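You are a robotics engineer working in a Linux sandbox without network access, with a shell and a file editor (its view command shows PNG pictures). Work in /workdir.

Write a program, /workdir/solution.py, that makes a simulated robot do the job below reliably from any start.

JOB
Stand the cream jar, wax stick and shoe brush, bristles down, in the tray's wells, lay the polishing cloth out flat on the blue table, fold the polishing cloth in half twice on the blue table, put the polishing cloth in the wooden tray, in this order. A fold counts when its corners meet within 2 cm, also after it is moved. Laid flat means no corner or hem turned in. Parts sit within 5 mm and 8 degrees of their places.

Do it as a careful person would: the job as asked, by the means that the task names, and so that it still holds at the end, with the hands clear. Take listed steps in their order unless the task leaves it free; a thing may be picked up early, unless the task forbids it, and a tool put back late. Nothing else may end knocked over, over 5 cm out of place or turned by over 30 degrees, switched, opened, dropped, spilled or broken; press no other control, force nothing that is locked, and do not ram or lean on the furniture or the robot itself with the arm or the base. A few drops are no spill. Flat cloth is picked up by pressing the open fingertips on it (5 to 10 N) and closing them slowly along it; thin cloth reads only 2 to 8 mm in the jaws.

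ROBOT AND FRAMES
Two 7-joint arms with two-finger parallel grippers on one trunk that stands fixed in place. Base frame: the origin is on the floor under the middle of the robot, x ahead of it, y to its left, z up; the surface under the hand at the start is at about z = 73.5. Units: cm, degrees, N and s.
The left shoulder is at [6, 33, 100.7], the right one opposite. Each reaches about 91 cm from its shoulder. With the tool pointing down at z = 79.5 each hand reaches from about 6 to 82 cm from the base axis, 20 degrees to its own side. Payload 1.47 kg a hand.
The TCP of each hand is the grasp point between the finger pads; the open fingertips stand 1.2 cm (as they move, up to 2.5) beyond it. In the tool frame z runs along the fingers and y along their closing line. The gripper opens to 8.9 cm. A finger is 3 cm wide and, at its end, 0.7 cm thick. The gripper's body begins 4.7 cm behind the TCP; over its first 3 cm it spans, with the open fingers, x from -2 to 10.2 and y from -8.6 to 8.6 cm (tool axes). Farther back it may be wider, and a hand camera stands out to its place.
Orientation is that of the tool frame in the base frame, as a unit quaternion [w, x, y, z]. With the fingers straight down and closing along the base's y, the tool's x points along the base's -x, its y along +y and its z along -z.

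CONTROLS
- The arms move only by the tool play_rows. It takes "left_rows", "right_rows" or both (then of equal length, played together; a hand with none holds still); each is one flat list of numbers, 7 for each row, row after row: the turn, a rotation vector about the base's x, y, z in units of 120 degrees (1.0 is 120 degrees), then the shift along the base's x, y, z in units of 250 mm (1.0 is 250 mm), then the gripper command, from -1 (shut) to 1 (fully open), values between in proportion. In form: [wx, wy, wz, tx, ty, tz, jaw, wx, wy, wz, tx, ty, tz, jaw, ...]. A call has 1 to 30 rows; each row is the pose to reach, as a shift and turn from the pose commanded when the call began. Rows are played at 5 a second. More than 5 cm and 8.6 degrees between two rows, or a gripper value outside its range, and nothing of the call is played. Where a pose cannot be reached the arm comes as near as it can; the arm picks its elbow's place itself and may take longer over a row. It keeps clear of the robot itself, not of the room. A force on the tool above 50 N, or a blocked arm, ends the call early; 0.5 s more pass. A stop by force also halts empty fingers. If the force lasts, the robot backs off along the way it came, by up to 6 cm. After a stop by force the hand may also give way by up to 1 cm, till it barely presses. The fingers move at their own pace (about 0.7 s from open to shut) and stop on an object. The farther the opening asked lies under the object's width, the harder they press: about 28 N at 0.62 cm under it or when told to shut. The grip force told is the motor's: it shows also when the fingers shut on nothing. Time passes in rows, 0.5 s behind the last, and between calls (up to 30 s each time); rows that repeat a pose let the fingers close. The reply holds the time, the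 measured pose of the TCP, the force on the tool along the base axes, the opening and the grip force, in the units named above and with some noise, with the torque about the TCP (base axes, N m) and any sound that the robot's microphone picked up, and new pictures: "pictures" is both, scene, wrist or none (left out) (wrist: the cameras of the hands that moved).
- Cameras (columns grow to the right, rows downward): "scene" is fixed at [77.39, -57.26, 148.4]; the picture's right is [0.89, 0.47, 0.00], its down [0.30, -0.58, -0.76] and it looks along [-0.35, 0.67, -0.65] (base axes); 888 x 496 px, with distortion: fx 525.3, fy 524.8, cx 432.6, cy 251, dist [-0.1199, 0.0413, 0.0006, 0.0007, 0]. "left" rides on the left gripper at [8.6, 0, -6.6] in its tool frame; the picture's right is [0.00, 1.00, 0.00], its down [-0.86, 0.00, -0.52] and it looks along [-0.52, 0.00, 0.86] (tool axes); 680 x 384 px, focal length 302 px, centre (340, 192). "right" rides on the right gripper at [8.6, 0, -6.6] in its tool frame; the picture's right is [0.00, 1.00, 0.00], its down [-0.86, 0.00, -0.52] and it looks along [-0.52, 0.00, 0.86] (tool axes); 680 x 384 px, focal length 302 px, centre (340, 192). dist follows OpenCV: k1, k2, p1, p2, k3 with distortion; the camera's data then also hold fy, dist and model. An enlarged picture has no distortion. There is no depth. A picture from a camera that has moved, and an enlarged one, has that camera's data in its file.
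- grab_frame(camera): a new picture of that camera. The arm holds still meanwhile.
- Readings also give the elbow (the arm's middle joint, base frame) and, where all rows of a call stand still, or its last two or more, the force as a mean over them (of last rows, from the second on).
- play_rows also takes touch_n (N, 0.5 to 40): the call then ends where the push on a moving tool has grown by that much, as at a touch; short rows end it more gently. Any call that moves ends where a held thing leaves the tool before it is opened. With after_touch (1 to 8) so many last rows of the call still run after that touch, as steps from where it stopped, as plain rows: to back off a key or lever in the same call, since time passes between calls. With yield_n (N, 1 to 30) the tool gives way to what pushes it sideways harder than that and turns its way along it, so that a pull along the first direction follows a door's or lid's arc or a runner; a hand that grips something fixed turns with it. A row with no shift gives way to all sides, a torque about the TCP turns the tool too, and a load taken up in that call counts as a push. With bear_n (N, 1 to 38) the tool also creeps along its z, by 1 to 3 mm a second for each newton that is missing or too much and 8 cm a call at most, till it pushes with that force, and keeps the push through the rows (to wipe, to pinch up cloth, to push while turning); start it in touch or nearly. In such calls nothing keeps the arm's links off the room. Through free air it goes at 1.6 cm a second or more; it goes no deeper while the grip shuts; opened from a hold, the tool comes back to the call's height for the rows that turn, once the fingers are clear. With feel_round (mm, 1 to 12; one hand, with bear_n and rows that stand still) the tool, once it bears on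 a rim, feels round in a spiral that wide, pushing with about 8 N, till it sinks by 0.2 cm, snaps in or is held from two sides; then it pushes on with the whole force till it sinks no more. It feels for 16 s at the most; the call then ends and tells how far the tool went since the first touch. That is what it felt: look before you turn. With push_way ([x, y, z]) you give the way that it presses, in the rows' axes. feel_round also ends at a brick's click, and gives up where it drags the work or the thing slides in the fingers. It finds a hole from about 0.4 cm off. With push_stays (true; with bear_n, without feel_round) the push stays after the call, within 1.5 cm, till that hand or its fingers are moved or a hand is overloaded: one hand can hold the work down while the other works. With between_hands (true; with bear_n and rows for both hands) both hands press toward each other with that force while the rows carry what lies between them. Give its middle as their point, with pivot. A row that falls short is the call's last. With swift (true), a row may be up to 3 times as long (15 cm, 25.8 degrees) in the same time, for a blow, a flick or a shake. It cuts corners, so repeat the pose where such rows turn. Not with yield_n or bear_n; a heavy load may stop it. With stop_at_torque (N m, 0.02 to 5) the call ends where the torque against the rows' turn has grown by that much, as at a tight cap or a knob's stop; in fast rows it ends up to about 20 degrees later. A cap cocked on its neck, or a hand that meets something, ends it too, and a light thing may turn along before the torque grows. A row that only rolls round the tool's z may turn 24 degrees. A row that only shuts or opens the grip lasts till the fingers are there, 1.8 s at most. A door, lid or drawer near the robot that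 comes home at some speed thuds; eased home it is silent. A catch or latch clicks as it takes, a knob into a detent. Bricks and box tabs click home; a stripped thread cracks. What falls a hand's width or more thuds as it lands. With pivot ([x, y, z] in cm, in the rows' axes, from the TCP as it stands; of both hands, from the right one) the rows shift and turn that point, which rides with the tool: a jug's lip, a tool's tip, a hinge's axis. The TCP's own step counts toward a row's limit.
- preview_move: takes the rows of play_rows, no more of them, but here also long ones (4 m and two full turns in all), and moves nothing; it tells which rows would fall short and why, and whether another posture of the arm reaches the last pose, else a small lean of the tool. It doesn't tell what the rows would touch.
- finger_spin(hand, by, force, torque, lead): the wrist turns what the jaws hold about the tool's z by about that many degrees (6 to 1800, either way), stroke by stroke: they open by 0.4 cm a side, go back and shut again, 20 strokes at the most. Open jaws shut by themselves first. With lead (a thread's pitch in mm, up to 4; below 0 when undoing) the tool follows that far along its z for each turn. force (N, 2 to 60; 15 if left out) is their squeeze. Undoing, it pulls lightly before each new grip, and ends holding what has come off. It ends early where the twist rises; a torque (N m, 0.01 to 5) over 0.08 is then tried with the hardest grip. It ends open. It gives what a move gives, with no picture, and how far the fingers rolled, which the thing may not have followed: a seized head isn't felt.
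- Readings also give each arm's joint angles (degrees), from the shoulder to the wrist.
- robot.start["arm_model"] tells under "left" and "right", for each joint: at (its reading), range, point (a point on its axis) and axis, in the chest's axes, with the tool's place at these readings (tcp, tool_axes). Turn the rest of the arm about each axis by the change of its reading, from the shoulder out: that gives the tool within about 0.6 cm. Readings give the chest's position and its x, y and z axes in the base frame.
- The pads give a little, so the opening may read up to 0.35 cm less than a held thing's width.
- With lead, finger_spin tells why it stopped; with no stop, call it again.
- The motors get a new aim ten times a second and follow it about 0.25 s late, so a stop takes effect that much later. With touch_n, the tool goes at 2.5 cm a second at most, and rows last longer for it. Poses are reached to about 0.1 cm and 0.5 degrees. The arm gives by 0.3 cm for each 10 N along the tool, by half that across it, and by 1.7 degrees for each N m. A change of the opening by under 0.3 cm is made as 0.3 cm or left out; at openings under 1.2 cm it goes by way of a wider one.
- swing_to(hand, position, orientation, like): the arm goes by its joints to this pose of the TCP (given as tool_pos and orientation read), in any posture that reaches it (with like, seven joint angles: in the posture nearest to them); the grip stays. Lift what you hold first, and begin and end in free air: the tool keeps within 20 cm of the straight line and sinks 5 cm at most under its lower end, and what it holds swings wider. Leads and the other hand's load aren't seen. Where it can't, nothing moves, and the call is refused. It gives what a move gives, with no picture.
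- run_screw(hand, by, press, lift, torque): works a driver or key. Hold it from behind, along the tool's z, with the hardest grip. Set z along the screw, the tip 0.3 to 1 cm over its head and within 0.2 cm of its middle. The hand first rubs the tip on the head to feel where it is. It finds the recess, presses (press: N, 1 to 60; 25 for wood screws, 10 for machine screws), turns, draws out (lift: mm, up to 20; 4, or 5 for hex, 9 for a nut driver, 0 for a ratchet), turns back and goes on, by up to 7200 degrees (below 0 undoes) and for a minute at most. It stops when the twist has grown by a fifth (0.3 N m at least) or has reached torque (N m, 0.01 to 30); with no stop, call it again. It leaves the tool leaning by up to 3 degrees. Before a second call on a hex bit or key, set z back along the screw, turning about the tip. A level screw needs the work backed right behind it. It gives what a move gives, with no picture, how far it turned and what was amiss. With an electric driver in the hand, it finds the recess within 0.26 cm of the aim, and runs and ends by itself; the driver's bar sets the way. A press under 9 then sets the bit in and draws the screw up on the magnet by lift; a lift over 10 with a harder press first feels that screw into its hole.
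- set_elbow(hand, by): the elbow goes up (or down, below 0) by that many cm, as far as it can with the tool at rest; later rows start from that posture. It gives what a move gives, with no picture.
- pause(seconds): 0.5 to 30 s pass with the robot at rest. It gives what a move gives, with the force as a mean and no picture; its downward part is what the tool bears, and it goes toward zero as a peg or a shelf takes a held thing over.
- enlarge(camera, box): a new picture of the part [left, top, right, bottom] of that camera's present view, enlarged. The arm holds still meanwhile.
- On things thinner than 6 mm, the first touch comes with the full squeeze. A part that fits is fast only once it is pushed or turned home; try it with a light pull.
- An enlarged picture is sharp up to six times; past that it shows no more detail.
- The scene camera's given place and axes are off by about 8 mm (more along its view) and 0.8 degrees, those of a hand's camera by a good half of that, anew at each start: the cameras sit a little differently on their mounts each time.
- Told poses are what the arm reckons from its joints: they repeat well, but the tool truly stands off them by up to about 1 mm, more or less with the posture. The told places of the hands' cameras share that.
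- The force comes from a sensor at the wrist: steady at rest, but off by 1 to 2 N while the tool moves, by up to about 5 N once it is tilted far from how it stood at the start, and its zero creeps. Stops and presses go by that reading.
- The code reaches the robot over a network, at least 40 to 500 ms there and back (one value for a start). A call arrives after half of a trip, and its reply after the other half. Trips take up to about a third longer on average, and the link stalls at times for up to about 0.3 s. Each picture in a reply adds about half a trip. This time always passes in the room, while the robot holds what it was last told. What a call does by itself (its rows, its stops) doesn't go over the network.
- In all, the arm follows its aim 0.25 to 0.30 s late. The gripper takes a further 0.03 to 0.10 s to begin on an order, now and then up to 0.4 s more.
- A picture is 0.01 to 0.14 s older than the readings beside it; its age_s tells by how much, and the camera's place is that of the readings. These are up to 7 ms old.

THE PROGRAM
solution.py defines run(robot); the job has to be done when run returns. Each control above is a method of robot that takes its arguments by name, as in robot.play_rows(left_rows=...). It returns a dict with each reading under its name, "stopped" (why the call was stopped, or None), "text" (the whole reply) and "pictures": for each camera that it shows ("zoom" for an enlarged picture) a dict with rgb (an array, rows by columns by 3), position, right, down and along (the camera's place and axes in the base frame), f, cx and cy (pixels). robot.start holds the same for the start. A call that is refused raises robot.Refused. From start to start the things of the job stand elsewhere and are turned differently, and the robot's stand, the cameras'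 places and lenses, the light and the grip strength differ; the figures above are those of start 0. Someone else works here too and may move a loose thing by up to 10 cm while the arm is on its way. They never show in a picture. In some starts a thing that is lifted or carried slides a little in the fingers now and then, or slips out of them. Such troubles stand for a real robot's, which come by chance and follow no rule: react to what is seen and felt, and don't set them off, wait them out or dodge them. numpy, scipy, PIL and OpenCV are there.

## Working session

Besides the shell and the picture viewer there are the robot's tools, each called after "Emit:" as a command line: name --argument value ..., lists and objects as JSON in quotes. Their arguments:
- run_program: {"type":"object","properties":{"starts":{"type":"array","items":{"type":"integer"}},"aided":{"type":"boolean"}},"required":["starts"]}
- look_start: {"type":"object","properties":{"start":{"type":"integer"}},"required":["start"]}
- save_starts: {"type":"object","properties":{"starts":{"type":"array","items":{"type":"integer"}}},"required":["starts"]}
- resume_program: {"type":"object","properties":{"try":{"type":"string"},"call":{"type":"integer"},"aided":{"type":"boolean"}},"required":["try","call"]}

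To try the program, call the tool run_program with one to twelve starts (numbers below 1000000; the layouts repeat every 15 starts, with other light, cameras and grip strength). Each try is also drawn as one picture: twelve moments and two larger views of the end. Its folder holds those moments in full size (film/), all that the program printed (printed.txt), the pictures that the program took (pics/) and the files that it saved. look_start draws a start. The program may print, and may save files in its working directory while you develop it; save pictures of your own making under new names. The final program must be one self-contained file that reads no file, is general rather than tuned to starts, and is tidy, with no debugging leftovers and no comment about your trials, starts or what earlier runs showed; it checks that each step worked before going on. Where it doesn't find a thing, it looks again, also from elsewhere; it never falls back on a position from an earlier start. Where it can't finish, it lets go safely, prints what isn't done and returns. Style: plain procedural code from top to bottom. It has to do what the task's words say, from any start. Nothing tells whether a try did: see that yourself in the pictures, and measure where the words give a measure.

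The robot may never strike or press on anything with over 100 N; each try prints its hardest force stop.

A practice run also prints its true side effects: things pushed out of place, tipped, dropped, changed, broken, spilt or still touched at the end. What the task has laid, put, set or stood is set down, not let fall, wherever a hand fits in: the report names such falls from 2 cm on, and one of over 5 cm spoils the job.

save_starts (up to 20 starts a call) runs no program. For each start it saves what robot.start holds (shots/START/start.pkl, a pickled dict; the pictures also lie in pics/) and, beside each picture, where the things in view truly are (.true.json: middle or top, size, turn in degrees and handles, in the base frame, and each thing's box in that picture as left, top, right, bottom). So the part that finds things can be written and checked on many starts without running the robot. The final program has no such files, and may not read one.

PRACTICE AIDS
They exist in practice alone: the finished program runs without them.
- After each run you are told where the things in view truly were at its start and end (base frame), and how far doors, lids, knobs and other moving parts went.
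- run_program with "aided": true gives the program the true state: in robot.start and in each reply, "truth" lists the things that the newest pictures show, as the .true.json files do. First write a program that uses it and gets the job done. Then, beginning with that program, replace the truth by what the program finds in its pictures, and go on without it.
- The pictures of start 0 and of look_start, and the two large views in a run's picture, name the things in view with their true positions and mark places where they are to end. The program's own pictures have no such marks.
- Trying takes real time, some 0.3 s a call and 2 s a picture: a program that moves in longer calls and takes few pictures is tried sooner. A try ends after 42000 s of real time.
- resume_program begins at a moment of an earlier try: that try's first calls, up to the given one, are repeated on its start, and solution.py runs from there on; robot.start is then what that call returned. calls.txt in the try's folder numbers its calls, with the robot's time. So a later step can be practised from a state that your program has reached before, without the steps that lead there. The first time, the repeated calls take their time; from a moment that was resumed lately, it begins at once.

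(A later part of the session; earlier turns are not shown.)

```bash
cd /workdir && cat src/b_vision.py
```

```text
# ---------------------------------------------------------------- cameras

def take_picture(hand):
    """A picture from a hand's camera, with what is needed to measure in it."""
    reply = S["robot"].grab_frame(camera=hand)
    S['calls'] = S.get('calls', 0) + 1; S['truth'] = reply.get('truth', [])  #DBG
    return prepare(reply["pictures"][hand], hand, opening(hand))


def prepare(raw, hand, width):
    rgb = np.ascontiguousarray(raw["rgb"])
    picture = {"hand": hand, "width": width, "rgb": rgb, "f": raw["f"],
               "centre": np.array([raw["cx"], raw["cy"]]) - 0.5,
               "told_place": np.array(raw["position"], float),
               "told_axes": np.array([raw["right"], raw["down"], raw["along"]], float)}
    picture["log"] = np.log(cv2.GaussianBlur(rgb.astype(np.float32), (0, 0), 0.8) + 12)
    picture["clear"] = ~finger_mask(picture)
    picture['n'] = S.get('calls', 0)  #DBG
    return picture


def camera_of(picture, mount=None):
    """The camera's place and axes, corrected for how it sits on its mount."""
    mount = S["mount"][picture["hand"]] if mount is None else mount
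    turn = Rotation.from_rotvec(np.radians(mount[3:])).as_matrix()
    return picture["told_place"] + mount[:3] @ picture["told_axes"], turn @ picture["told_axes"]


def project(picture, points, mount=None):
    place, axes = camera_of(picture, mount)
    seen = (np.asarray(points) - place) @ axes.T
    return seen[..., :2] / np.maximum(seen[..., 2:], 0.1) * picture["f"] + picture["centre"]


def on_level(picture, pixels, height):
    """Where the rays through these pixels meet the level at this height over the table."""
    place, axes = camera_of(picture)
    flat = (np.asarray(pixels, float) - picture["centre"]) / picture["f"]
    rays = flat @ axes[:2] + axes[2]
    return place + rays * (S["z"] + height - place[2]) / np.minimum(rays[..., 2:], -0.05)


def sample(image, pixels):
    """The image's values at these pixels; zero outside it."""
    grid = np.asarray(pixels, np.float32).reshape(-1, pixels.shape[-2], 2)
    values = cv2.remap(np.asarray(image, np.float32), grid, None, cv2.INTER_LINEAR)
    return values.reshape(pixels.shape[:-1] + image.shape[2:])


def hull_mask(picture, points, grow=0):
    mask = np.zeros(picture["rgb"].shape[:2], np.uint8)
    pixels = np.clip(project(picture, points), -3000, 3000)
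    cv2.fillConvexPoly(mask, cv2.convexHull(np.round(pixels).astype(np.int32)), 1)
    return (cv2.dilate(mask, np.ones((2 * grow + 1,) * 2, np.uint8)) if grow else mask) > 0


def finger_mask(picture):
    """The pixels that the camera's own fingers may cover."""
    right, down, along = picture["told_axes"]
    sin, cos = np.sin(np.radians(CAMERA_PITCH)), np.cos(np.radians(CAMERA_PITCH))
    axes = np.array([-cos * down - sin * along, right, cos * along - sin * down])
    half, tip = picture["width"] / 2, tip_length(picture["width"])
    mask = np.zeros(picture["rgb"].shape[:2], bool)
    for side in (-1, 1):
        finger = np.array([[x, side * (half + y), tip - back] for x in (-1.5, 1.45)
                           for back, thick in ((0.1, 0.6), (1.5, 1.1), (5.0, 1.9), (6.2, 2.6)) for y in (0, thick)])
        mask |= hull_mask(picture, picture["told_place"] + (finger - CAMERA_IN_TOOL) @ axes,
                          grow=4 if S["mount"][picture["hand"]].any() else 16)
    return mask


def view_pose(xy, height, heading=0.0, slant=0.0):
    """The pose whose camera looks at this spot from this height, slanting back by so much."""
    lean = (CAMERA_PITCH - slant) * way(heading)
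    place = at_height(np.asarray(xy[:2]) + height * np.tan(np.radians(slant)) * way(heading), height)
    return pose(place - tool_axes(heading, lean) @ CAMERA_IN_TOOL, heading, lean)


def hues(picture):
    """Per pixel: how much redder than green, and how much greener than blue."""
    log = picture["log"]
    return log[..., 0] - log[..., 1], log[..., 1] - log[..., 2]


def measure_cast(picture):
    """The camera's colour cast, from how the lit blue table looks in it."""
    warm, yellow = hues(picture)
    blue = picture["clear"] & (warm < -0.07) & (yellow < 0.12)
    if blue.sum() < 3000:
        return np.zeros(2)
    lit = blue & (picture["log"][..., 2] >= np.percentile(picture["log"][..., 2][blue], 60))
    return (np.array([np.median(warm[lit]), np.median(yellow[lit])]) - [-0.23, -0.12]) * [0.4, 0.9]


def colours(picture):
    """Masks of the blue table, the yellow cloth, red, wood and pale things."""
    if "blue" not in picture:
        cast = S["cast"][picture["hand"]]
        warm, yellow = (hue - part for hue, part in zip(hues(picture), cast))
        clear = picture["clear"]
        picture["blue"] = clear & (warm < -0.035) & (yellow < 0.25)
        picture["red"] = clear & (warm > 0.12) & (warm - yellow > 0.2)
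        picture["cloth"] = clear & (yellow > 0.45 + 0.45 * np.maximum(warm, 0))
        picture["glaring"] = clear & (picture["log"][..., 1] > 5.35) & (warm < 0.09)
        picture["not blue"] = clear & ((yellow > 0.24) | (picture["log"][..., 0] > 5.3) & (warm + yellow > 0.03))
        rest = clear & ~picture["blue"] & ~picture["cloth"] & ~picture["red"]
        picture["pale"] = rest & (warm < 0.13) & (yellow < 0.36) & (picture["log"][..., 1] > 4.2)
        picture["wood"] = rest & (warm > 0.04) & (yellow > 0.14)
    return picture


def find_edges(picture, points, tangents, reach):
    """Look across a model's edge for the picture's edge: its pixels, normals and strength."""
    pixels = project(picture, points)
    along = unit(project(picture, points + 0.05 * tangents) - pixels)
    normals = along[:, ::-1] * [1, -1]
    steps = np.arange(-reach - 1.0, reach + 1.01, 0.5)
    lines = pixels[:, None] + normals[:, None] * steps[:, None]
    profile = sum(sample(picture["log"], lines + k * along[:, None]) for k in (-1.5, 0, 1.5)) / 3
    slope = np.diff(np.exp(profile / 2), axis=1)
    grey = slope.mean(2, keepdims=True)
    slope = np.hypot(grey[..., 0], 1.5 * length(slope - grey))
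    middles = (steps[1:] + steps[:-1]) / 2
    peaks = (slope[:, 1:-1] >= slope[:, :-2]) & (slope[:, 1:-1] >= slope[:, 2:])
    best = np.argmax(peaks * slope[:, 1:-1] * np.exp(-0.7 * (middles[1:-1] / reach) ** 2), axis=1) + 1
    before, peak, after = (slope[np.arange(len(best)), best + k] for k in (-1, 0, 1))
    offset = middles[best] + 0.25 * np.clip((after - before) / np.maximum(2 * peak - before - after, 1e-6), -1, 1)
    seen = sample(picture["clear"], lines).min(1) > 0.99
    strength = np.clip((peak - 0.04) / 0.12, 0, 1) * peaks.any(1)
    return pixels + normals * offset[:, None], normals, np.where(seen, strength, -1.0)


# ---------------------------------------------------------------- table and tray

def outline(corners, spacing):
    """Points along a closed polygon, with its direction at each."""
    points, tangents = [], []
    for a, b in zip(corners, np.roll(corners, -1, 0)):
        count = max(1, int(round(length(b - a) / spacing)))
        points += [a + (b - a) * (i + 0.5) / count for i in range(count)]
        tangents += [unit(b - a)] * count
    return np.array(points), np.array(tangents)


def tray_rims():
    rims = [outline(rectangle((0, 0), TRAY_SIZE), 1.0), outline(rectangle(BAY_MIDDLE, (BAY_SIZE,) * 2), 1.0),
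            outline(rectangle(WELLS["shoe brush"], (3.8, 8.9)), 0.5),
            outline(circle(WELLS["cream jar"], 2.37), 1.0), outline(circle(WELLS["wax stick"], 1.27, 16), 1.0)]
    return [np.pad(np.vstack(part), ((0, 0), (0, 1))) for part in zip(*rims)]


def on_tray(points, height=TRAY_HEIGHT, tray=None):
    """Base coordinates of points that are given along the tray's own axes."""
    x, y, turn = S["tray"] if tray is None else tray
    points = np.asarray(points, float)[..., :2]
    return points @ about(UP, turn).T[:2] + [x, y, S["z"] + height]


def map_points(low, high, cell, height):
    xs, ys = np.arange(low[0], high[0], cell), np.arange(low[1], high[1], cell)
    return np.stack(np.broadcast_arrays(xs[:, None], ys[None], S["z"] + height), -1)


def search_tray(pictures):
    """The tray's rough place and turn: where its rims meet the most edges."""
    cell = 0.25
    grid = map_points((25, -55), (95, 55), cell, TRAY_HEIGHT)
    slopes, seen = 0.0, 0.0
    for picture in pictures:
        pixels = project(picture, grid)
        clear = ndimage.minimum_filter(sample(picture["clear"], pixels), 7) > 0.99
        level = cv2.GaussianBlur(sample(picture["log"][..., 0], pixels), (0, 0), 1.0)
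        slope = np.stack(np.gradient(level), -1)
        slopes = slopes + slope / np.hypot(length(slope), 0.04)[..., None] * clear[..., None]
        seen = seen + clear
    slopes = slopes / np.maximum(seen, 1)[..., None]
    points, tangents = tray_rims()
    outside = np.abs(points[:, :2] / TRAY_SIZE).max(1) > 0.499
    best = (-np.inf, None)
    for turn in np.arange(-180, 180, 2.0):
        spin = about(UP, turn)[:2, :2]
        cells = np.round(points[:, :2] @ spin.T / cell).astype(int) + 70
        normals = (tangents[:, [1, 0]] * [1, -1]) @ spin.T * np.where(outside, -1, 1)[:, None]
        kernel = np.zeros((141, 141, 2), np.float32)
        np.add.at(kernel, tuple(cells.T), normals)
        score = sum(cv2.filter2D(slopes[..., k].astype(np.float32), -1, kernel[..., k],
                                 borderType=cv2.BORDER_CONSTANT) for k in (0, 1))
        if score.max() > best[0]:
            best = (score.max(), [*grid[np.unravel_index(score.argmax(), score.shape)][:2], turn])
    note('search_tray', best[0] / len(points), np.array(best[1]))  #DBG
    return np.array(best[1])


def fit_tray(pictures, tray, calibrate=False, reaches=(6, 4, 2.5, 2)):
    """Refine the tray's place, and the cameras' mounts if asked; also tells the share that fits."""
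    points, tangents = tray_rims()
    hands = sorted({picture["hand"] for picture in pictures}) if calibrate else []
    start = np.concatenate([tray, *[S["mount"][hand] for hand in hands]])
    values = start.copy()

    def misfit(trial):
        mounts = {hand: trial[3 + 6 * i:9 + 6 * i] for i, hand in enumerate(hands)}
        rims = on_tray(points, tray=trial[:3])
        errors = [((project(picture, rims, mounts.get(picture["hand"])) - found) * normals).sum(1)
                  * np.maximum(strength, 0) for picture, (found, normals, strength) in zip(pictures, edges)]
        return np.concatenate([*errors, 0.1 * (trial[:3] - start[:3]), trial[3:]])

    for reach in reaches:
        rims, turned = on_tray(points, tray=values[:3]), tangents @ about(UP, values[2]).T
        edges = [find_edges(picture, rims, turned, reach) for picture in pictures]
        values = least_squares(misfit, values, loss="cauchy", f_scale=reach / 4, max_nfev=12).x
        S["mount"].update({hand: values[3 + 6 * i:9 + 6 * i] for i, hand in enumerate(hands)})
    strength = np.concatenate([edge[2] for edge in edges])
    fits = (np.abs(misfit(values)[:len(strength)]) < 1.0) & (strength > 0.5)
    return values[:3], fits.sum() / max((strength >= 0).sum(), 40)


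def calibrate_camera(hand, pictures):
    """Find how a camera sits on its mount, from pictures of the tray that are ordered from far to near."""
    fits = []
    for shift in [np.zeros(2), *circle((0, 0), 0.6, 6), *circle((0, 0), 1.1, 8)]:
        S["mount"][hand] = np.append(shift, np.zeros(4))
        tray, _ = fit_tray(pictures[:-1], S["tray"], calibrate=True, reaches=(14, 10, 6, 4))
        fits.append((fit_tray(pictures, tray, calibrate=True, reaches=(12, 8, 5, 3, 2))[1], S["mount"][hand]))
        if fits[-1][0] > 0.87:
            break
    note('calibrated', hand, [round(float(f[0]), 2) for f in fits])  #DBG
    S["mount"][hand] = max(fits, key=lambda fit: fit[0])[1]


def measure_table(pictures):
    """The blue table's lowest and highest x and y."""
    grid = map_points((20, -70), (105, 70), 0.4, 0.0)
    blue = np.any([sample(colours(picture)["blue"], project(picture, grid)) > 0.5 for picture in pictures], 0)
    labels, count = ndimage.label(ndimage.binary_opening(blue, iterations=2))
    if not count:
        return None
    spots = grid[labels == np.argmax(np.bincount(labels[labels > 0]))][:, :2]
    return np.percentile(spots, [0.1, 99.9], axis=0) + [[-0.2], [0.2]]


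def edge_near(picture, x, ys):
    """The x of the edge that runs along these ys near this x, at the height of the table."""
    for reach in (18, 5):
        points = np.stack(np.broadcast_arrays(x, ys, S["z"]), -1)
        found, _, strength = find_edges(picture, points, np.array([0.0, 1.0, 0.0]), reach)
        spots = on_level(picture, found[strength > 0.5], 0.0)
        x = np.median(spots[:, 0]) if len(spots) > len(ys) / 4 else x
    note('edge', x, len(spots), len(ys))  #DBG
    return x


# ---------------------------------------------------------------- finding the three things
# A thing's frame is (middle of its foot, its axes).

def rounded_block(size, radius, low, high):
    corners = rectangle((0, 0), np.array(size) - 2 * radius)
    return np.vstack([lathe((0.4 * radius, low), (radius, low + 0.6 * radius), (radius, high - radius),
                            (0.75 * radius, high - 0.3 * radius), (0.1 * radius, high))[::2] + [*corner, 0]
                      for corner in corners])


# The convex parts of each thing, from the top down; the colour is that of the part named by "tinted".
THINGS = {
    "cream jar": {"width": 4.4, "span": 4.4, "height": 4.0, "grip": 3.1, "colour": "pale", "tinted": 0,
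                  "parts": [lathe((2.25, 3.95)), lathe((2.2, 0.0), (2.25, 3.95))]},
    "wax stick": {"width": 2.2, "span": 2.2, "height": 5.8, "grip": 3.0, "colour": "red", "tinted": 1,
                  "parts": [lathe((0.93, 3.9), (0.93, 5.2), (0.58, 5.8)), lathe((1.1, 0.0), (1.1, 3.9))]},
    "shoe brush": {"width": 3.4, "span": 8.5, "height": 3.5, "grip": 2.8, "colour": "wood", "tinted": 0,
                   "parts": [rounded_block((8.5, 3.43), 0.6, 1.7, 3.5),
                             np.vstack([np.c_[rectangle((0, 0), (7.9, 2.9)), [z] * 4] for z in (0.0, 1.7)])]},
}


def placed(points, frame):
    return frame[0] + np.asarray(points) @ frame[1].T


def middle_of(name, frame):
    return placed(UP * THINGS[name]["height"] / 2, frame)


def tilt_of(frame):
    return float(np.degrees(np.arccos(np.clip(frame[1][2, 2], -1, 1))))


def tipped(name, middle, heading, tilt):
    """The frame of the thing with its middle here, tipped by so much about its x axis, which has this heading."""
    axes = about(UP, heading) @ about((1, 0, 0), tilt)
    return middle - axes[:, 2] * THINGS[name]["height"] / 2, axes


def silhouette(picture, points, count=48):
    """Points along the outline of a convex body as this picture shows it, with directions."""
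    order = cv2.convexHull(project(picture, points).astype(np.float32), returnPoints=False)[:, 0]
    corners = points[np.append(order, order[0])]
    run = np.append(0, np.cumsum(length(np.diff(project(picture, corners), axis=0))))
    marks = (np.arange(count) + 0.5) * run[-1] / count
    side = np.clip(np.searchsorted(run, marks) - 1, 0, len(order) - 1)
    share = ((marks - run[side]) / np.maximum(run[side + 1] - run[side], 1e-6))[:, None]
    return corners[side] * (1 - share) + corners[side + 1] * share, unit(corners[side + 1] - corners[side])


def appearance(name, picture, frame, hidden=0.0):
    """The thing's visible edges, as points and directions, and the pixels of each of its two parts."""
    bodies = [placed(np.maximum(part, [-9, -9, hidden]), frame) for part in THINGS[name]["parts"]]
    covered, edges, masks = np.zeros_like(picture["clear"]), [], [None, None]
    for k in (0, 1) if (picture["told_place"] - middle_of(name, frame)) @ frame[1][:, 2] > 0 else (1, 0):
        points, tangents = silhouette(picture, bodies[k])
        edges.append(np.c_[points, tangents][sample(covered, project(picture, points)) < 0.5])
        masks[k] = hull_mask(picture, bodies[k]) & ~covered & picture["clear"]
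        covered |= hull_mask(picture, bodies[k], grow=1)
    return *np.hsplit(np.vstack(edges), 2), masks


def agreement(name, picture, frame, hidden=0.0, colourless=0.15):
    """How well the picture shows the thing at this frame, by edges all round it and by colour: 0 to 1."""
    points, tangents, masks = appearance(name, picture, frame, hidden)
    middle, pixels, tinted = middle_of(name, frame), project(picture, points), masks[THINGS[name]["tinted"]]
    tolerance = max(1.4, 0.08 * picture["f"] / length(middle - picture["told_place"]))
    found, _, strength = find_edges(picture, points, tangents, tolerance + 1)
    fits = (length(found - pixels) < tolerance) & (strength > 0.4)
    sectors = np.floor(np.arctan2(*(pixels - pixels.mean(0)).T) * 4 / np.pi) % 8
    shares = sorted(fits[own].mean() for own in [(sectors == k) & (strength >= 0) for k in range(8)] if own.sum() > 1)
    if len(shares) < 3:
        return 0.0
    coloured = colours(picture)[THINGS[name]["colour"]][tinted].sum() / max(tinted.sum(), 10)
    return (np.mean(shares) + np.mean(shares[:(len(shares) + 1) // 3])) / 2 * min(1.0, colourless + coloured / 0.5)


def fit_thing(name, pictures, frame, shifts, turns=(), slack=0.8, hidden=0.0):
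    """Move a thing's frame along and about these axes till its outline fits; also tells how well."""
    shifts, turns = np.reshape(shifts, (-1, 3)), np.reshape(turns, (-1, 3))
    middle = middle_of(name, frame)

    def moved(values):
        turn = Rotation.from_rotvec(values[len(shifts):] @ turns / 4).as_matrix()
        return middle + values[:len(shifts)] @ shifts + turn @ (frame[0] - middle), turn @ frame[1]

    def misfit(values):
        trial = moved(values)
        return np.concatenate([((project(picture, placed(own, trial)) - found) * normals).sum(1)
                               * np.maximum(strength, 0)
                               for picture, own, found, normals, strength in edges] + [0.6 * values])

    values = np.zeros(len(shifts) + len(turns))
    scale = max(picture["f"] / length(middle - picture["told_place"]) for picture in pictures)
    for reach in np.maximum(np.array([1, 0.7, 0.4, 0.2, 0.1]) * slack * scale, 2.0):
        current, edges = moved(values), []
        for picture in pictures:
            points, tangents, _ = appearance(name, picture, current, hidden)
            edges.append((picture, (points - current[0]) @ current[1], *find_edges(picture, points, tangents, reach)))
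        values = least_squares(misfit, values, loss="cauchy", f_scale=reach / 4, max_nfev=6).x
    return moved(values), np.mean([agreement(name, picture, moved(values), hidden) for picture in pictures])


def fit_resting(name, pictures, frame, slacks=(0.3, 0.9), hidden=0.0):
    """Slide and turn the thing on what it rests on till its outline fits; also tells how well."""
    turns = [UP] * (name == "shoe brush" or tilt_of(frame) > 5) + [frame[1][:, 0]] * (5 < tilt_of(frame) < 75)
    return max((fit_thing(name, pictures, frame, np.eye(3)[:2], turns, slack, hidden) for slack in slacks),
               key=lambda fit: fit[1])


def over_tray(points, margin=0.0, middle=(0.0, 0.0), size=TRAY_SIZE):
    local = (np.asarray(points)[..., :2] - S["tray"][:2]) @ about(UP, S["tray"][2])[:2, :2]
    return (np.abs(local - middle) < np.array(size) / 2 + margin).all(-1)


def over_bay(points, margin=0.0):
    return over_tray(points, margin, BAY_MIDDLE, BAY_SIZE)


def over_table(points, margin=0.0):
    xy = np.asarray(points)[..., :2]
    return ((xy > S["table"][0] - margin) & (xy < S["table"][1] + margin)).all(-1)


def ground(points):
    """The height over the table of the top on which a thing rests at these points."""
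    return np.where(over_bay(points), TRAY_FLOOR, TRAY_HEIGHT * over_tray(points, 0.5))


def red_spots(picture, height):
    """Where the largest red patches over the table are, if they lie at this height."""
    _, _, stats, middles = cv2.connectedComponentsWithStats(colours(picture)["red"].astype(np.uint8))
    spots = [on_level(picture, middles[i], height) for i in np.argsort(-stats[1:, 4]) + 1 if stats[i, 4] >= 8]
    return [spot for spot in spots if over_table(spot, np.array([0, 4]))][:6]


def standing_guesses(name, picture, level):
    """Frames at which the thing may stand on a top of this level, by its colour and the outline of its own top."""
    thing, cell = THINGS[name], 0.2
    if name == "wax stick":
        return [(at_height(spot, level), np.eye(3)) for spot in red_spots(picture, level + 1.8) if ground(spot) == level]
    grid = map_points(S["table"][0] - 10, S["table"][1] + 10, cell, level + thing["height"] - 0.2)
    pixels = project(picture, grid)
    down, across = np.gradient(cv2.GaussianBlur(sample(picture["log"], pixels), (0, 0), 0.8), axis=(0, 1))
    tensor = np.stack([(down * down).sum(-1), (down * across).sum(-1), (across * across).sum(-1)], -1)
    tensor = (tensor / (tensor[..., :1] + tensor[..., 2:] + 0.006)).astype(np.float32)
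    inside = sample(colours(picture)[thing["colour"]], pixels)
    top = circle((0, 0), 2.2, 40) if name == "cream jar" else rectangle((0, 0), (8.4, 3.3))
    scores, turns = [], np.arange(0, 180, 6.0 if name == "shoe brush" else 180.0)
    for turn in turns:
        corners = top @ about(UP, turn)[:2, :2].T
        points, tangents = outline(corners, 0.3)
        rim, body = np.zeros((51, 51, 3), np.float32), np.zeros((51, 51), np.float32)
        np.add.at(rim, tuple(np.round(points / cell).astype(int).T + 25),
                  np.c_[tangents[:, 1] ** 2, -2 * tangents[:, 0] * tangents[:, 1], tangents[:, 0] ** 2])
        cv2.fillConvexPoly(body, np.round(0.8 * corners[:, ::-1] / cell).astype(np.int32) + 25, 1.0)
        edge = sum(cv2.filter2D(tensor[..., k], -1, rim[..., k]) for k in range(3)) / len(points)
        scores.append(edge * cv2.filter2D(inside, -1, body / body.sum()))
    score = np.max(scores, 0) * (over_table(grid, np.array([-1, 5])) & (ground(grid) == level))
    peaks = np.argwhere((score == ndimage.maximum_filter(score, 15)) & (score > 0.2))
    peaks = sorted(map(tuple, peaks), key=lambda peak: -score[peak])[:3]
    return [(at_height(grid[peak], level), about(UP, turns[np.argmax([s[peak] for s in scores])])) for peak in peaks]


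def fallen_guesses(name, picture):
    """Frames at which the thing may have come to rest after it slipped out of the fingers."""
    guesses = [guess for level in (0.0, TRAY_FLOOR, TRAY_HEIGHT) for guess in standing_guesses(name, picture, level)
               if length(guess[0] - on_tray(WELLS[name])) > 0.8]
    headings = range(0, 360, 30)
    if name == "cream jar":
        guesses += [tipped(name, foot + 2.2 * UP, heading, 90.0) for foot, _ in guesses for heading in headings[:6]]
        guesses += [tipped(name, on_tray(WELLS[name], 3.4), heading, 42.0) for heading in headings]
    if name == "wax stick":
        guesses += [tipped(name, at_height(spot[:2] + way(heading - 90.0), ground(spot) + 1.1), heading, 90.0)
                    for spot in red_spots(picture, 1.1)[:2] for heading in headings]
    return guesses


def rolled_as_seen(name, picture, frame):
    """The brush's frame, rolled about its length till its back is where the picture is yellower than its bristles."""
    woody = np.clip(hues(picture)[1] - S["cast"][picture["hand"]][1] - 0.27, -0.08, 0.08) * colours(picture)["wood"]
    rolls = [fit_resting(name, [picture], tipped(name, middle_of(name, frame), angle_of(frame[1][:, 0]), tilt))[0]
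             for tilt in (0, 87, -87, 180)]
    parts = [appearance(name, picture, roll)[2] for roll in rolls]
    return rolls[np.argmax([woody[back].sum() - woody[bristles].sum() for back, bristles in parts])]


def ended_as_seen(name, picture, frame):
    """The lying jar's frame, turned end for end if its yellowish label is seen where its white lid should be."""
    ends = [frame, tipped(name, middle_of(name, frame), angle_of(frame[1][:, 0]) + 180.0, 90.0)]
    band = np.array([[*2.2 * way(angle), z] for angle in range(40, 141, 5) for z in np.arange(0.7, 1.5, 0.1)])
    return max(ends, key=lambda own: sample(hues(picture)[1], project(picture, placed(band, own))).mean())


def in_view(picture, point, margin=15):
    pixel = project(picture, point)
    size = np.array(picture["clear"].shape[::-1])
    return bool((pixel > margin).all() and (pixel < size - margin).all()
                and picture["clear"][int(pixel[1]), int(pixel[0])])


def search_thing(name, pictures, least=0.25):
    """The frame of the thing where these pictures show it best, and where it was not missed before; or None."""
    found, fallen = [], name in S["touched"]
    for picture in pictures:
        for guess in fallen_guesses(name, picture) if fallen else standing_guesses(name, picture, 0.0):
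            frame, quality = fit_resting(name, [picture], guess)
            if fallen and name == "shoe brush":
                frame, quality = fit_resting(name, [picture], rolled_as_seen(name, picture, frame), [0.3])
            others = [other for other in pictures if other is not picture and in_view(other, middle_of(name, frame))]
            if others and quality > 0.3:
                quality = 0.6 * quality + 0.4 * fit_resting(name, others, frame, [0.5])[1]
            misses = sum(length(spot - frame[0]) < 2.5 for spot in S["misses"])
            found += [(frame, quality * 0.8 ** ~over_table(frame[0], 0.5) * 0.4 ** misses)] if quality > least else []
    note('search', name, *[(middle_of(name, f), round(tilt_of(f)), round(angle_of(f[1][:, 2])), round(float(q), 2)) for f, q in sorted(found, key=lambda f: -f[1])[:4]])  #DBG
    return max(found, key=lambda fit: fit[1], default=[None])[0]
```

```bash
cd /workdir && cat src/c_items.py src/y_main.py
```

```text
# ---------------------------------------------------------------- getting to know the place

def look_down(attempt=0):
    """Pictures of the whole table from above, one from each hand; each attempt looks from elsewhere."""
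    x, y, height = [(62.0, 0.0, 42.0), (54.0, 6.0, 42.0), (65.0, 10.0, 34.0), (47.0, -5.0, 42.0)][attempt % 4]
    move({hand: [raised(hand, 18.0), reaching(hand, *view_pose((x, y + SIDE[hand] * 20.0), height))] for hand in HANDS},
         step=4.8, widths=dict.fromkeys(HANDS, FULL_OPEN), settle=2)
    for hand in HANDS:
        unwind(hand)
    return [take_picture(hand) for hand in HANDS]


def free_spot(pictures, near, radius):
    """The spot closest to this one with so much bare blue table all round it, or with the most that there is."""
    grid = map_points(*S["table"], 0.5, 0.0)
    blue = np.any([sample(colours(picture)["blue"], project(picture, grid)) > 0.5 for picture in pictures], 0)
    room = 0.5 * ndimage.distance_transform_edt(np.pad(ndimage.median_filter(blue, 3), 1))[1:-1, 1:-1]
    spots = grid[room >= min(radius, room.max())][:, :2]
    return spots[np.argmin(length(spots - near))]


def lane():
    """The y of the middle of the free table beside the tray."""
    (_, right), (_, left) = S["table"]
    sides = on_tray(rectangle((0, 0), TRAY_SIZE))[:, 1]
    return (right + sides.min()) / 2 if sides.min() - right > left - sides.max() else (left + sides.max()) / 2


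def feel_table(spot):
    """Measure the table's height by touching it."""
    travel({"right": pose(at_height(spot, 6.0), 0.0)})
    if touch_down("right", 8.0):
        S["now"] = S["robot"].pause(seconds=0.5)
        S["z"] = tcp("right")[2] - tip_length(FULL_OPEN) - 0.03 * max(force("right")[2], 0.0)
    note('table z', S["z"], force("right"))  #DBG


def survey():
    """Find the table and the tray, and see how the cameras sit on the hands."""
    move({hand: [raised(hand, 30.0), pose(at_height((46.0, SIDE[hand] * 25.0), 33.0), 0.0)] for hand in HANDS},
         step=4.8, settle=0)
    pictures = look_down()
    S["cast"] = {picture["hand"]: measure_cast(picture) for picture in pictures}
    S["table"] = measure_table(pictures)
    if S["table"] is None:
        return False
    feel_table(free_spot(pictures, (45.0, -20.0), 7.0))
    travel({"right": pose(at_height((S["table"][0][0] + 0.5, -12.0), 14.0), -90.0)})
    over_edge = take_picture("right")
    S["tray"] = search_tray(pictures)
    for hand, views in (("left", [((2, -2), 18.5, -90, 10), ((1, -2), 11.0, 0, 15)]),
                        ("right", [((2, -10), 20.0, 90, 31), ((-2, -7), 11.5, 40, 20)])):
        park(OTHER[hand])
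        for offset, height, heading, pitch in views:
            travel({hand: reaching(hand, at_height(S["tray"][:2] + offset, height), heading, pitch * way(heading))})
            pictures.append(take_picture(hand))
        calibrate_camera(hand, [picture for picture in pictures if picture["hand"] == hand])
    S["tray"], quality = fit_tray(pictures, fit_tray(pictures[:2], S["tray"], reaches=(10, 6, 4, 2))[0], calibrate=True)
    S["table"] = measure_table(pictures[:2])
    S["edge"] = edge_near(over_edge, S["table"][0][0], np.arange(-20.0, 5.0, 0.5))
    note('survey', S["tray"], quality, S["mount"], S["table"].ravel(), S["cast"])  #DBG
    return quality > 0.3


def refresh_tray(pictures):
    """Check that the tray is where it was, else find it anew; tells whether it is seen."""
    tray, quality = fit_tray(pictures, S["tray"])
    note('tray', tray, quality)  #DBG
    if quality < 0.6:
        anew = fit_tray(pictures, search_tray(pictures), reaches=(10, 6, 4, 2.5, 2))
        tray, quality = max((tray, quality), anew, key=lambda fit: fit[1])
        note('tray anew', tray, quality)  #DBG
    if quality >= 0.45:
        S["tray"] = tray
    return quality >= 0.45


# ---------------------------------------------------------------- room among the things

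def gap_to(name, frame, points):
    """The distance of each point from a thing; below zero inside it."""
    thing = THINGS[name]
    local = np.abs((points - middle_of(name, frame)) @ frame[1])
    if name == "shoe brush":
        beyond = local - np.array([thing["span"], thing["width"], thing["height"]]) / 2
    else:
        beyond = np.c_[length(local[:, :2]) - thing["width"] / 2, local[:, 2] - thing["height"] / 2]
    return length(np.maximum(beyond, 0)) + np.minimum(beyond.max(1), 0)


def clearance(points, name):
    """The least room that these points have from the tray, the other things and the surroundings."""
    gaps = [gap_to(other, frame, points) for other, frame in S["frames"].items() if other != name]
    floor = points[:, 2] - S["z"] - TRAY_HEIGHT * (over_tray(points, 0.4) & ~over_bay(points, -0.5))
    return min(np.min(gap) for gap in [*gaps, floor + 0.6, -np.max(intrusions(points), 0)])


def in_cloth(points, pictures):
    """Which points lie before the cloth in all pictures that show them, and so may lie in it."""
    inside, seen = points[:, 2] < S["z"] + 9.0, False
    for picture in pictures:
        pixels = project(picture, points)
        shown = sample(picture["clear"], pixels) > 0.5
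        inside = inside & (~shown | (sample(colours(picture)["cloth"], pixels) > 0.3))
        seen = seen | shown
    return inside & seen


# ---------------------------------------------------------------- standing the things in the wells
# A hold is a thing's frame in the axes of the tool that grips it.

def well_frame(name):
    return on_tray(WELLS[name], TRAY_FLOOR), about(UP, S["tray"][2] + 90.0)


def hold_of(frame, hand_pose):
    axes = tool_axes(*hand_pose[1:])
    return (frame[0] - hand_pose[0]) @ axes, axes.T @ frame[1]


def frame_of(hold, hand_pose):
    return in_base(hold[0], hand_pose), tool_axes(*hand_pose[1:]) @ hold[1]


def pose_for(hand, hold, frame, turn=0.0):
    """The hand's pose that brings what it holds to this frame, turned about the vertical."""
    axes = about(UP, turn) @ frame[1] @ hold[1].T
    return pose(frame[0] - axes @ hold[0], *heading_and_lean(axes, outward(hand, frame[0])))


def squared(name, hold):
    """The hold once the closing fingers have turned and centred the thing between them."""
    axes = hold[1]
    up = unit(axes[:, 2] * [1, 0, 1])
    long = np.cross([0, 1, 0], up)
    long = long * np.sign(long @ axes[:, 0]) if name == "shoe brush" else long
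    axes = np.c_[long, np.cross(up, long), up]
    grip = placed(UP * THINGS[name]["grip"], hold) * [1, 0, 1]
    return grip - up * THINGS[name]["grip"], axes


def is_tipped(frame):
    return tilt_of(frame) > 15


def girth(name, frame):
    """The thing's size between the fingers; a tipped one is gripped along the axis that it has tipped about."""
    return THINGS[name]["span" if is_tipped(frame) else "width"]


def grasp_pose(name, frame, heading, pitch, roll):
    """The pose at which the fingertips grip the thing, a standing one high enough to stay above the tray's rim."""
    if is_tipped(frame) or name == "shoe brush":
        heading = nearest_turn(angle_of(frame[1][:, 0]) + 90.0 * is_tipped(frame), heading, 180.0)
    lean = pitch * way(heading) + roll * way(heading + 90)
    axes, grip, lowest = tool_axes(heading, lean), placed(UP * THINGS[name]["grip"], frame), frame[0][2] + 2.25
    if is_tipped(frame):
        grip = middle_of(name, frame)
        lowest = max(S["z"] + ground(grip) + 0.2, grip[2] - 1.3)
    depth = (grip[2] - lowest - 1.5 * abs(axes[2, 0])) / -axes[2, 2]
    return pose(grip + (depth - tip_length(girth(name, frame))) * axes[:, 2], heading, lean)


def strain(hand, hand_pose):
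    """A cost for poses near the end of the arm's reach or of the wrist's roll."""
    spare = min(spare_reach(hand, hand_pose), spare_reach(hand, shifted(hand_pose, 5 * UP)))
    if spare < 0.4:
        return np.inf
    return max(0.0, 2.5 - spare) + max(0.0, abs(hand_pose[1] - outward(hand, hand_pose[0])) - 100) / 25


def best_turn(hand, name, hold, goal):
    """The turn of the thing at its goal that suits the hand best, with its cost."""
    options, width = [], min(THINGS[name]["span" if abs(hold[1][1, 0]) > 0.7 else "width"] + 1.4, FULL_OPEN)
    for turn in range(0, 360, 180 if name == "shoe brush" and over_tray(goal[0]) else 30):
        hand_pose = pose_for(hand, hold, goal, turn)
        room = clearance(hand_points(hand_pose, width), name)
        options.append((strain(hand, hand_pose) + (np.inf if room < 0.3 else 6 * max(0.0, 0.8 - room))
                        + 0.5 * abs(way(hand_pose[1] - S["tray"][2])[0]), turn))
    return min(options)


def table_pose(hand, name, hold):
    """The cost and the pose of setting the thing down on the free spot: upright if it can be, else on its side."""
    options = []
    for tilt in (0.0, 90.0, -90.0):
        goal = tipped(name, at_height(S["spot"], THINGS[name]["width" if tilt else "height"] / 2), 0.0, tilt)
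        cost, turn = best_turn(hand, name, hold, goal)
        options.append((cost + abs(tilt) / 4, pose_for(hand, hold, goal, turn)))
    return min(options, key=lambda option: option[0])


def plan_grasp(name, frame, pictures):
    """The best hand, grasp and opening for the thing, and whether it can go straight to its well so; or None."""
    best, lying, along = (np.inf, None), is_tipped(frame), angle_of(frame[1][:, 0])
    headings = along + np.arange(90 * lying, 360, 180 if lying or name == "shoe brush" else 15)
    leans = product(range(-35, 56, 5), [0]) if lying else product(range(-30, 31, 10), range(-20, 21, 4))
    for hand, (pitch, roll), heading in product(HANDS, sorted(leans, key=length), headings):
        heading = nearest_turn(heading, outward(hand, frame[0]))
        hand_pose = grasp_pose(name, frame, heading, pitch, roll)
        cost, hold = strain(hand, hand_pose) + (pitch / 18) ** 2 + abs(roll) / 2, hold_of(frame, hand_pose)
        if cost >= best[0]:
            continue
        direct = np.inf if lying or abs(roll) > 4 else best_turn(hand, name, squared(name, hold), well_frame(name))[0]
        detour = np.inf if direct < 8 else 8 + table_pose(hand, name, hold)[0]
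        for extra in (2.4, 1.4):
            width = min(girth(name, frame) + extra, FULL_OPEN)
            fingers, body = (np.vstack([in_base(points, shifted(hand_pose, lift * UP)) for lift in lifts])
                             for points, lifts in ((finger_points(width), (0, 2)), (body_points(width), (0,))))
            room = min(clearance(fingers, name), clearance(body, name) - 0.3)
            total = (cost + min(direct, detour) + 2.4 - extra + (np.inf if room < 0.2 else 4 * max(0.0, 0.8 - room))
                     + 0.5 * max(np.max(intrusions(body + 8 * UP)), 0.0)
                     + 30 * in_cloth(fingers, pictures).mean() + 10 * in_cloth(body, pictures).mean())
            if total < best[0]:
                best = (total, (hand, (heading, pitch, roll), width, direct <= detour))
    note('plan', name, best)  #DBG
    return best[1]


def look_closely(hand, name, frame):
    """The thing's frame as the hand's camera now sees it, or None; also the picture."""
    picture = take_picture(hand)
    seen, _ = fit_resting(name, [picture], frame)
    quality = agreement(name, picture, seen, colourless=0.65)
    note('close', name, middle_of(name, seen), angle_of(seen[1][:, 0]), quality, tr(name, 'centre'), tr(name, 'yaw'))  #DBG
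    if quality < 0.6:
        seen = search_thing(name, [picture], least=0.6) or (seen if quality > 0.36 else None)
    if seen is None:
        S["misses"].append(frame[0])
    elif name == "cream jar" and tilt_of(seen) > 75:
        seen = ended_as_seen(name, picture, seen)
    return seen, picture


def close_in(name, frame, pictures):
    """Bring a hand close over the thing, following it if it has moved.

    Gives the hand, the thing's frame, the grasp and whether that suits the well; or None.
    """
    for _ in range(3):
        plan, planned = plan_grasp(name, frame, pictures), frame
        if plan is None:
            S["misses"].append(frame[0])
            return None
        hand, grasp, width, direct = plan
        park(OTHER[hand])
        for above in (4.0, -1.0):
            over = shifted(grasp_pose(name, frame, *grasp), (THINGS[name]["height"] + above + 2 * is_tipped(frame)) * UP)
            if above > 0:
                travel({hand: reaching(hand, *over, spare=0.3)}, {hand: width})
            else:
                go(hand, over, step=2.0, settle=2)
            frame, picture = look_closely(hand, name, frame)
            if frame is None:
                return None
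            if length(frame[0] - planned[0]) > 1.5:
                pictures = [*pictures, picture]
                break
        else:
            return hand, frame, grasp, direct
    return None


def grip_thing(hand, name, frame, grasp):
    """Lower the hand and shut it on the thing; gives the hold, or None."""
    target = grasp_pose(name, frame, *grasp)
    go(hand, shifted(target, (tcp(hand)[2] - target[0][2] - 0.5) * UP), target, step=0.5, touch_n=6.0)
    if tcp(hand)[2] > target[0][2] + 0.5:
        return None
    set_jaws({hand: girth(name, frame) - 1.0}, rows=5, wait=3)
    note('gripped', opening(hand), S["now"][hand + "_grip_force"], force(hand))  #DBG
    if not holds(hand):
        return None
    if is_tipped(frame) or abs(grasp[2]) > 4:
        return hold_of(frame, pose_now(hand))
    gripped = frame_of(squared(name, hold_of(frame, pose_now(hand))), pose_now(hand))
    seen, quality = fit_thing(name, [take_picture(hand)], gripped, np.append(way(target[1]), 0.0), slack=0.4)
    note('hold', seen[0] - gripped[0], quality, middle_of(name, seen), tr(name, 'centre'), tr(name, 'tilt'))  #DBG
    return hold_of(seen if quality > 0.45 else gripped, pose_now(hand))


def holds(hand):
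    """Whether the jaws, told to shut to a centimetre under the thing's width, stand at that width."""
    return 0.5 < opening(hand) - S["width"][hand] < 1.35


def carry(hand, name, hold, target, pictures):
    """Lift the thing just over what is in its way and bring the hand to the target; tells whether it came along."""
    body = placed(np.vstack(THINGS[name]["parts"]), hold)
    ends = [pose_now(hand), target]
    lows = [in_base(body, end)[:, 2].min() - S["z"] for end in ends]
    for height in np.arange(TRAY_HEIGHT + 1.2, 11.0):
        over = [reaching(hand, *shifted(end, max(0.0, height - low) * UP), spare=0.3) for end, low in zip(ends, lows)]
        swept = np.vstack([in_base(body, [a + (b - a) * share for a, b in zip(*over)]) for share in np.linspace(0, 1, 20)])
        if clearance(swept, name) > 1.0 and not in_cloth(swept[::3] - UP, pictures).any():
            break
    note('carry at', height)  #DBG
    return not (go(hand, over[0], step=1.5, settle=0) or not holds(hand)
                or go(hand, over[1], target, step=2.5, settle=2) or not holds(hand))


def lower_into(hand, target, depth):
    """Lower the thing from this depth over the target, feeling round for the well; tells whether it is in."""
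    for offset in [np.zeros(2), *circle((0, 0), 0.25, 6)]:
        aim = shifted(target, np.append(offset, 0.0))
        go(hand, shifted(aim, depth * UP), step=1.0)
        go(hand, shifted(aim, -0.3 * UP), step=0.25, touch_n=3.0)
        note('lower', offset, tcp(hand)[2] - target[0][2], force(hand), S["now"][hand + "_torque"], opening(hand))  #DBG
        if tcp(hand)[2] - target[0][2] < 1.0:
            return True
        go(hand, shifted(pose_now(hand), 0.5 * UP), step=1.0, settle=0)
    return False


def put_in_well(hand, name, hold, pictures):
    """Carry the held thing to its well, see where that now is and lower it in; tells whether it went in."""
    rim = TRAY_HEIGHT - TRAY_FLOOR
    for _ in range(3):
        _, turn = best_turn(hand, name, hold, well_frame(name))
        target = pose_for(hand, hold, well_frame(name), turn)
        if not carry(hand, name, hold, shifted(target, (rim + 1.5) * UP), pictures):
            return False
        picture = take_picture(hand)
        picture["clear"] &= ~hull_mask(picture, placed(np.vstack(THINGS[name]["parts"]), frame_of(hold, pose_now(hand))), 10)
        refresh_tray([picture])
        aim = pose_for(hand, hold, well_frame(name), turn)
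        if length(aim[0] - target[0]) < 1.5:
            return lower_into(hand, aim, rim + 0.5)
    return False


def put_on_table(hand, name, hold, pictures):
    """Set the held thing down where it can be taken with a better grasp."""
    if carry(hand, name, hold, shifted(table_pose(hand, name, hold)[1], 2.0 * UP), pictures):
        touch_down(hand, 2.6)


def let_go(hand):
    set_jaws({hand: min(max(opening(hand), S["width"][hand] + 1.0) + 1.4, FULL_OPEN)}, rows=3)
    go(hand, raised(hand, 13.0), step=1.5)


def stands_in_well(name, picture, felt):
    """Whether the picture shows the thing in its well; it has to be plainer if the thing was not felt to go in."""
    frame, quality = fit_resting(name, [picture], well_frame(name), [0.4], hidden=TRAY_HEIGHT - TRAY_FLOOR)
    note('in well', name, frame[0] - well_frame(name)[0], quality, tr(name, 'centre'), tr(name, 'tilt'))  #DBG
    return quality > (0.3 if felt or name == "wax stick" else 0.57) and length(frame[0] - well_frame(name)[0]) < 0.5


def stand_in_well(name):
    """Find the thing, carry it to its well and check that it stands there."""
    for attempt in range(10):
        pictures = look_down(attempt)
        refresh_tray(pictures)
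        frames = {other: well_frame(other) if other in S["stood"] else search_thing(other, pictures) for other in THINGS}
        S["frames"] = {other: frame for other, frame in frames.items() if frame is not None}
        S["spot"] = free_spot(pictures, (52.0, lane() + 10.0), 7.0)
        near = frames[name] and close_in(name, frames[name], pictures)
        if not near:
            continue
        hand, frame, grasp, direct = near
        S["touched"].add(name)
        hold = grip_thing(hand, name, frame, grasp)
        felt = hold and direct and put_in_well(hand, name, hold, pictures) and holds(hand)
        if hold and holds(hand) and not felt:
            put_on_table(hand, name, hold, pictures)
        over_well = length((tcp(hand) - well_frame(name)[0])[:2]) < 3.0
        let_go(hand)
        if over_well and stands_in_well(name, take_picture(hand), felt):
            return True
    return False


# ---------------------------------------------------------------- the job

STEPS = [f"stand the {name} in its well" for name in THINGS] + [
    "lay the cloth out flat", "fold the cloth in half twice", "put the cloth in the tray"]


def begin(robot):
    S.update(robot=robot, now=robot.start, z=73.5, width=dict.fromkeys(HANDS, FULL_OPEN), table=None, done=0,
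             frames={}, stood=[], touched=set(), misses=[], pinched={}, doubtful=[],
             mount=dict.fromkeys(HANDS, np.zeros(6)), cast=dict.fromkeys(HANDS, np.zeros(2)))


def fold_twice(line):
    """Fold the flat cloth in half twice; gives its outline if that worked, else None."""
    for _ in range(3):
        first_fold(line)
        line = see_cloth()
        if not is_folded(line, 0):
            break
    for _ in range(3):
        at_edge = is_folded(line, 1) and bring_to_edge(line, 1)
        if not at_edge:
            break
        second_fold(*at_edge)
        line = see_cloth()
    return line if is_folded(line, 2) else None


def put_in_tray(line):
    """Turn the folded cloth's open end to the table's edge and stow it; tells whether it lies folded in the bay."""
    for forward in (180.0, 0.0, 0.0):
        at_edge = bring_to_edge(line, 2, forward)
        if not at_edge:
            break
        stow(at_edge[1])
        line = see_cloth()
        if not is_folded(line, 2):
            break
        if over_tray(line.mean(0)):
            return over_bay(line, 0.3).mean() > 0.95
    return False


def do_steps():
    """Do the steps in their order, counting those that hold; a cloth that goes wrong is laid out anew."""
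    for name in THINGS:
        if not stand_in_well(name):
            return
        S["stood"].append(name)
        S["done"] += 1
    pickle.dump({k: v for k, v in S.items() if k not in ('robot', 'now', 'pictures')}, open('state.pkl', 'wb'))  #DBG
    for _ in range(3):
        note('ROUND')  #DBG
        S["done"] = len(THINGS)
        line = spread_cloth()
        if line is None:
            return
        S["done"] += 1
        line = fold_twice(line)
        if line is not None:
            S["done"] += 1
            if put_in_tray(line):
                S["done"] += 1
                note('DONE', dists()); continue  #DBG
                return


def run(robot):
    begin(robot)
    if survey():
        do_steps()
    park(*HANDS)
    print('t', S['now']['t'])  #DBG
    for step in STEPS[S["done"]:]:
        print("Not done:", step)
```

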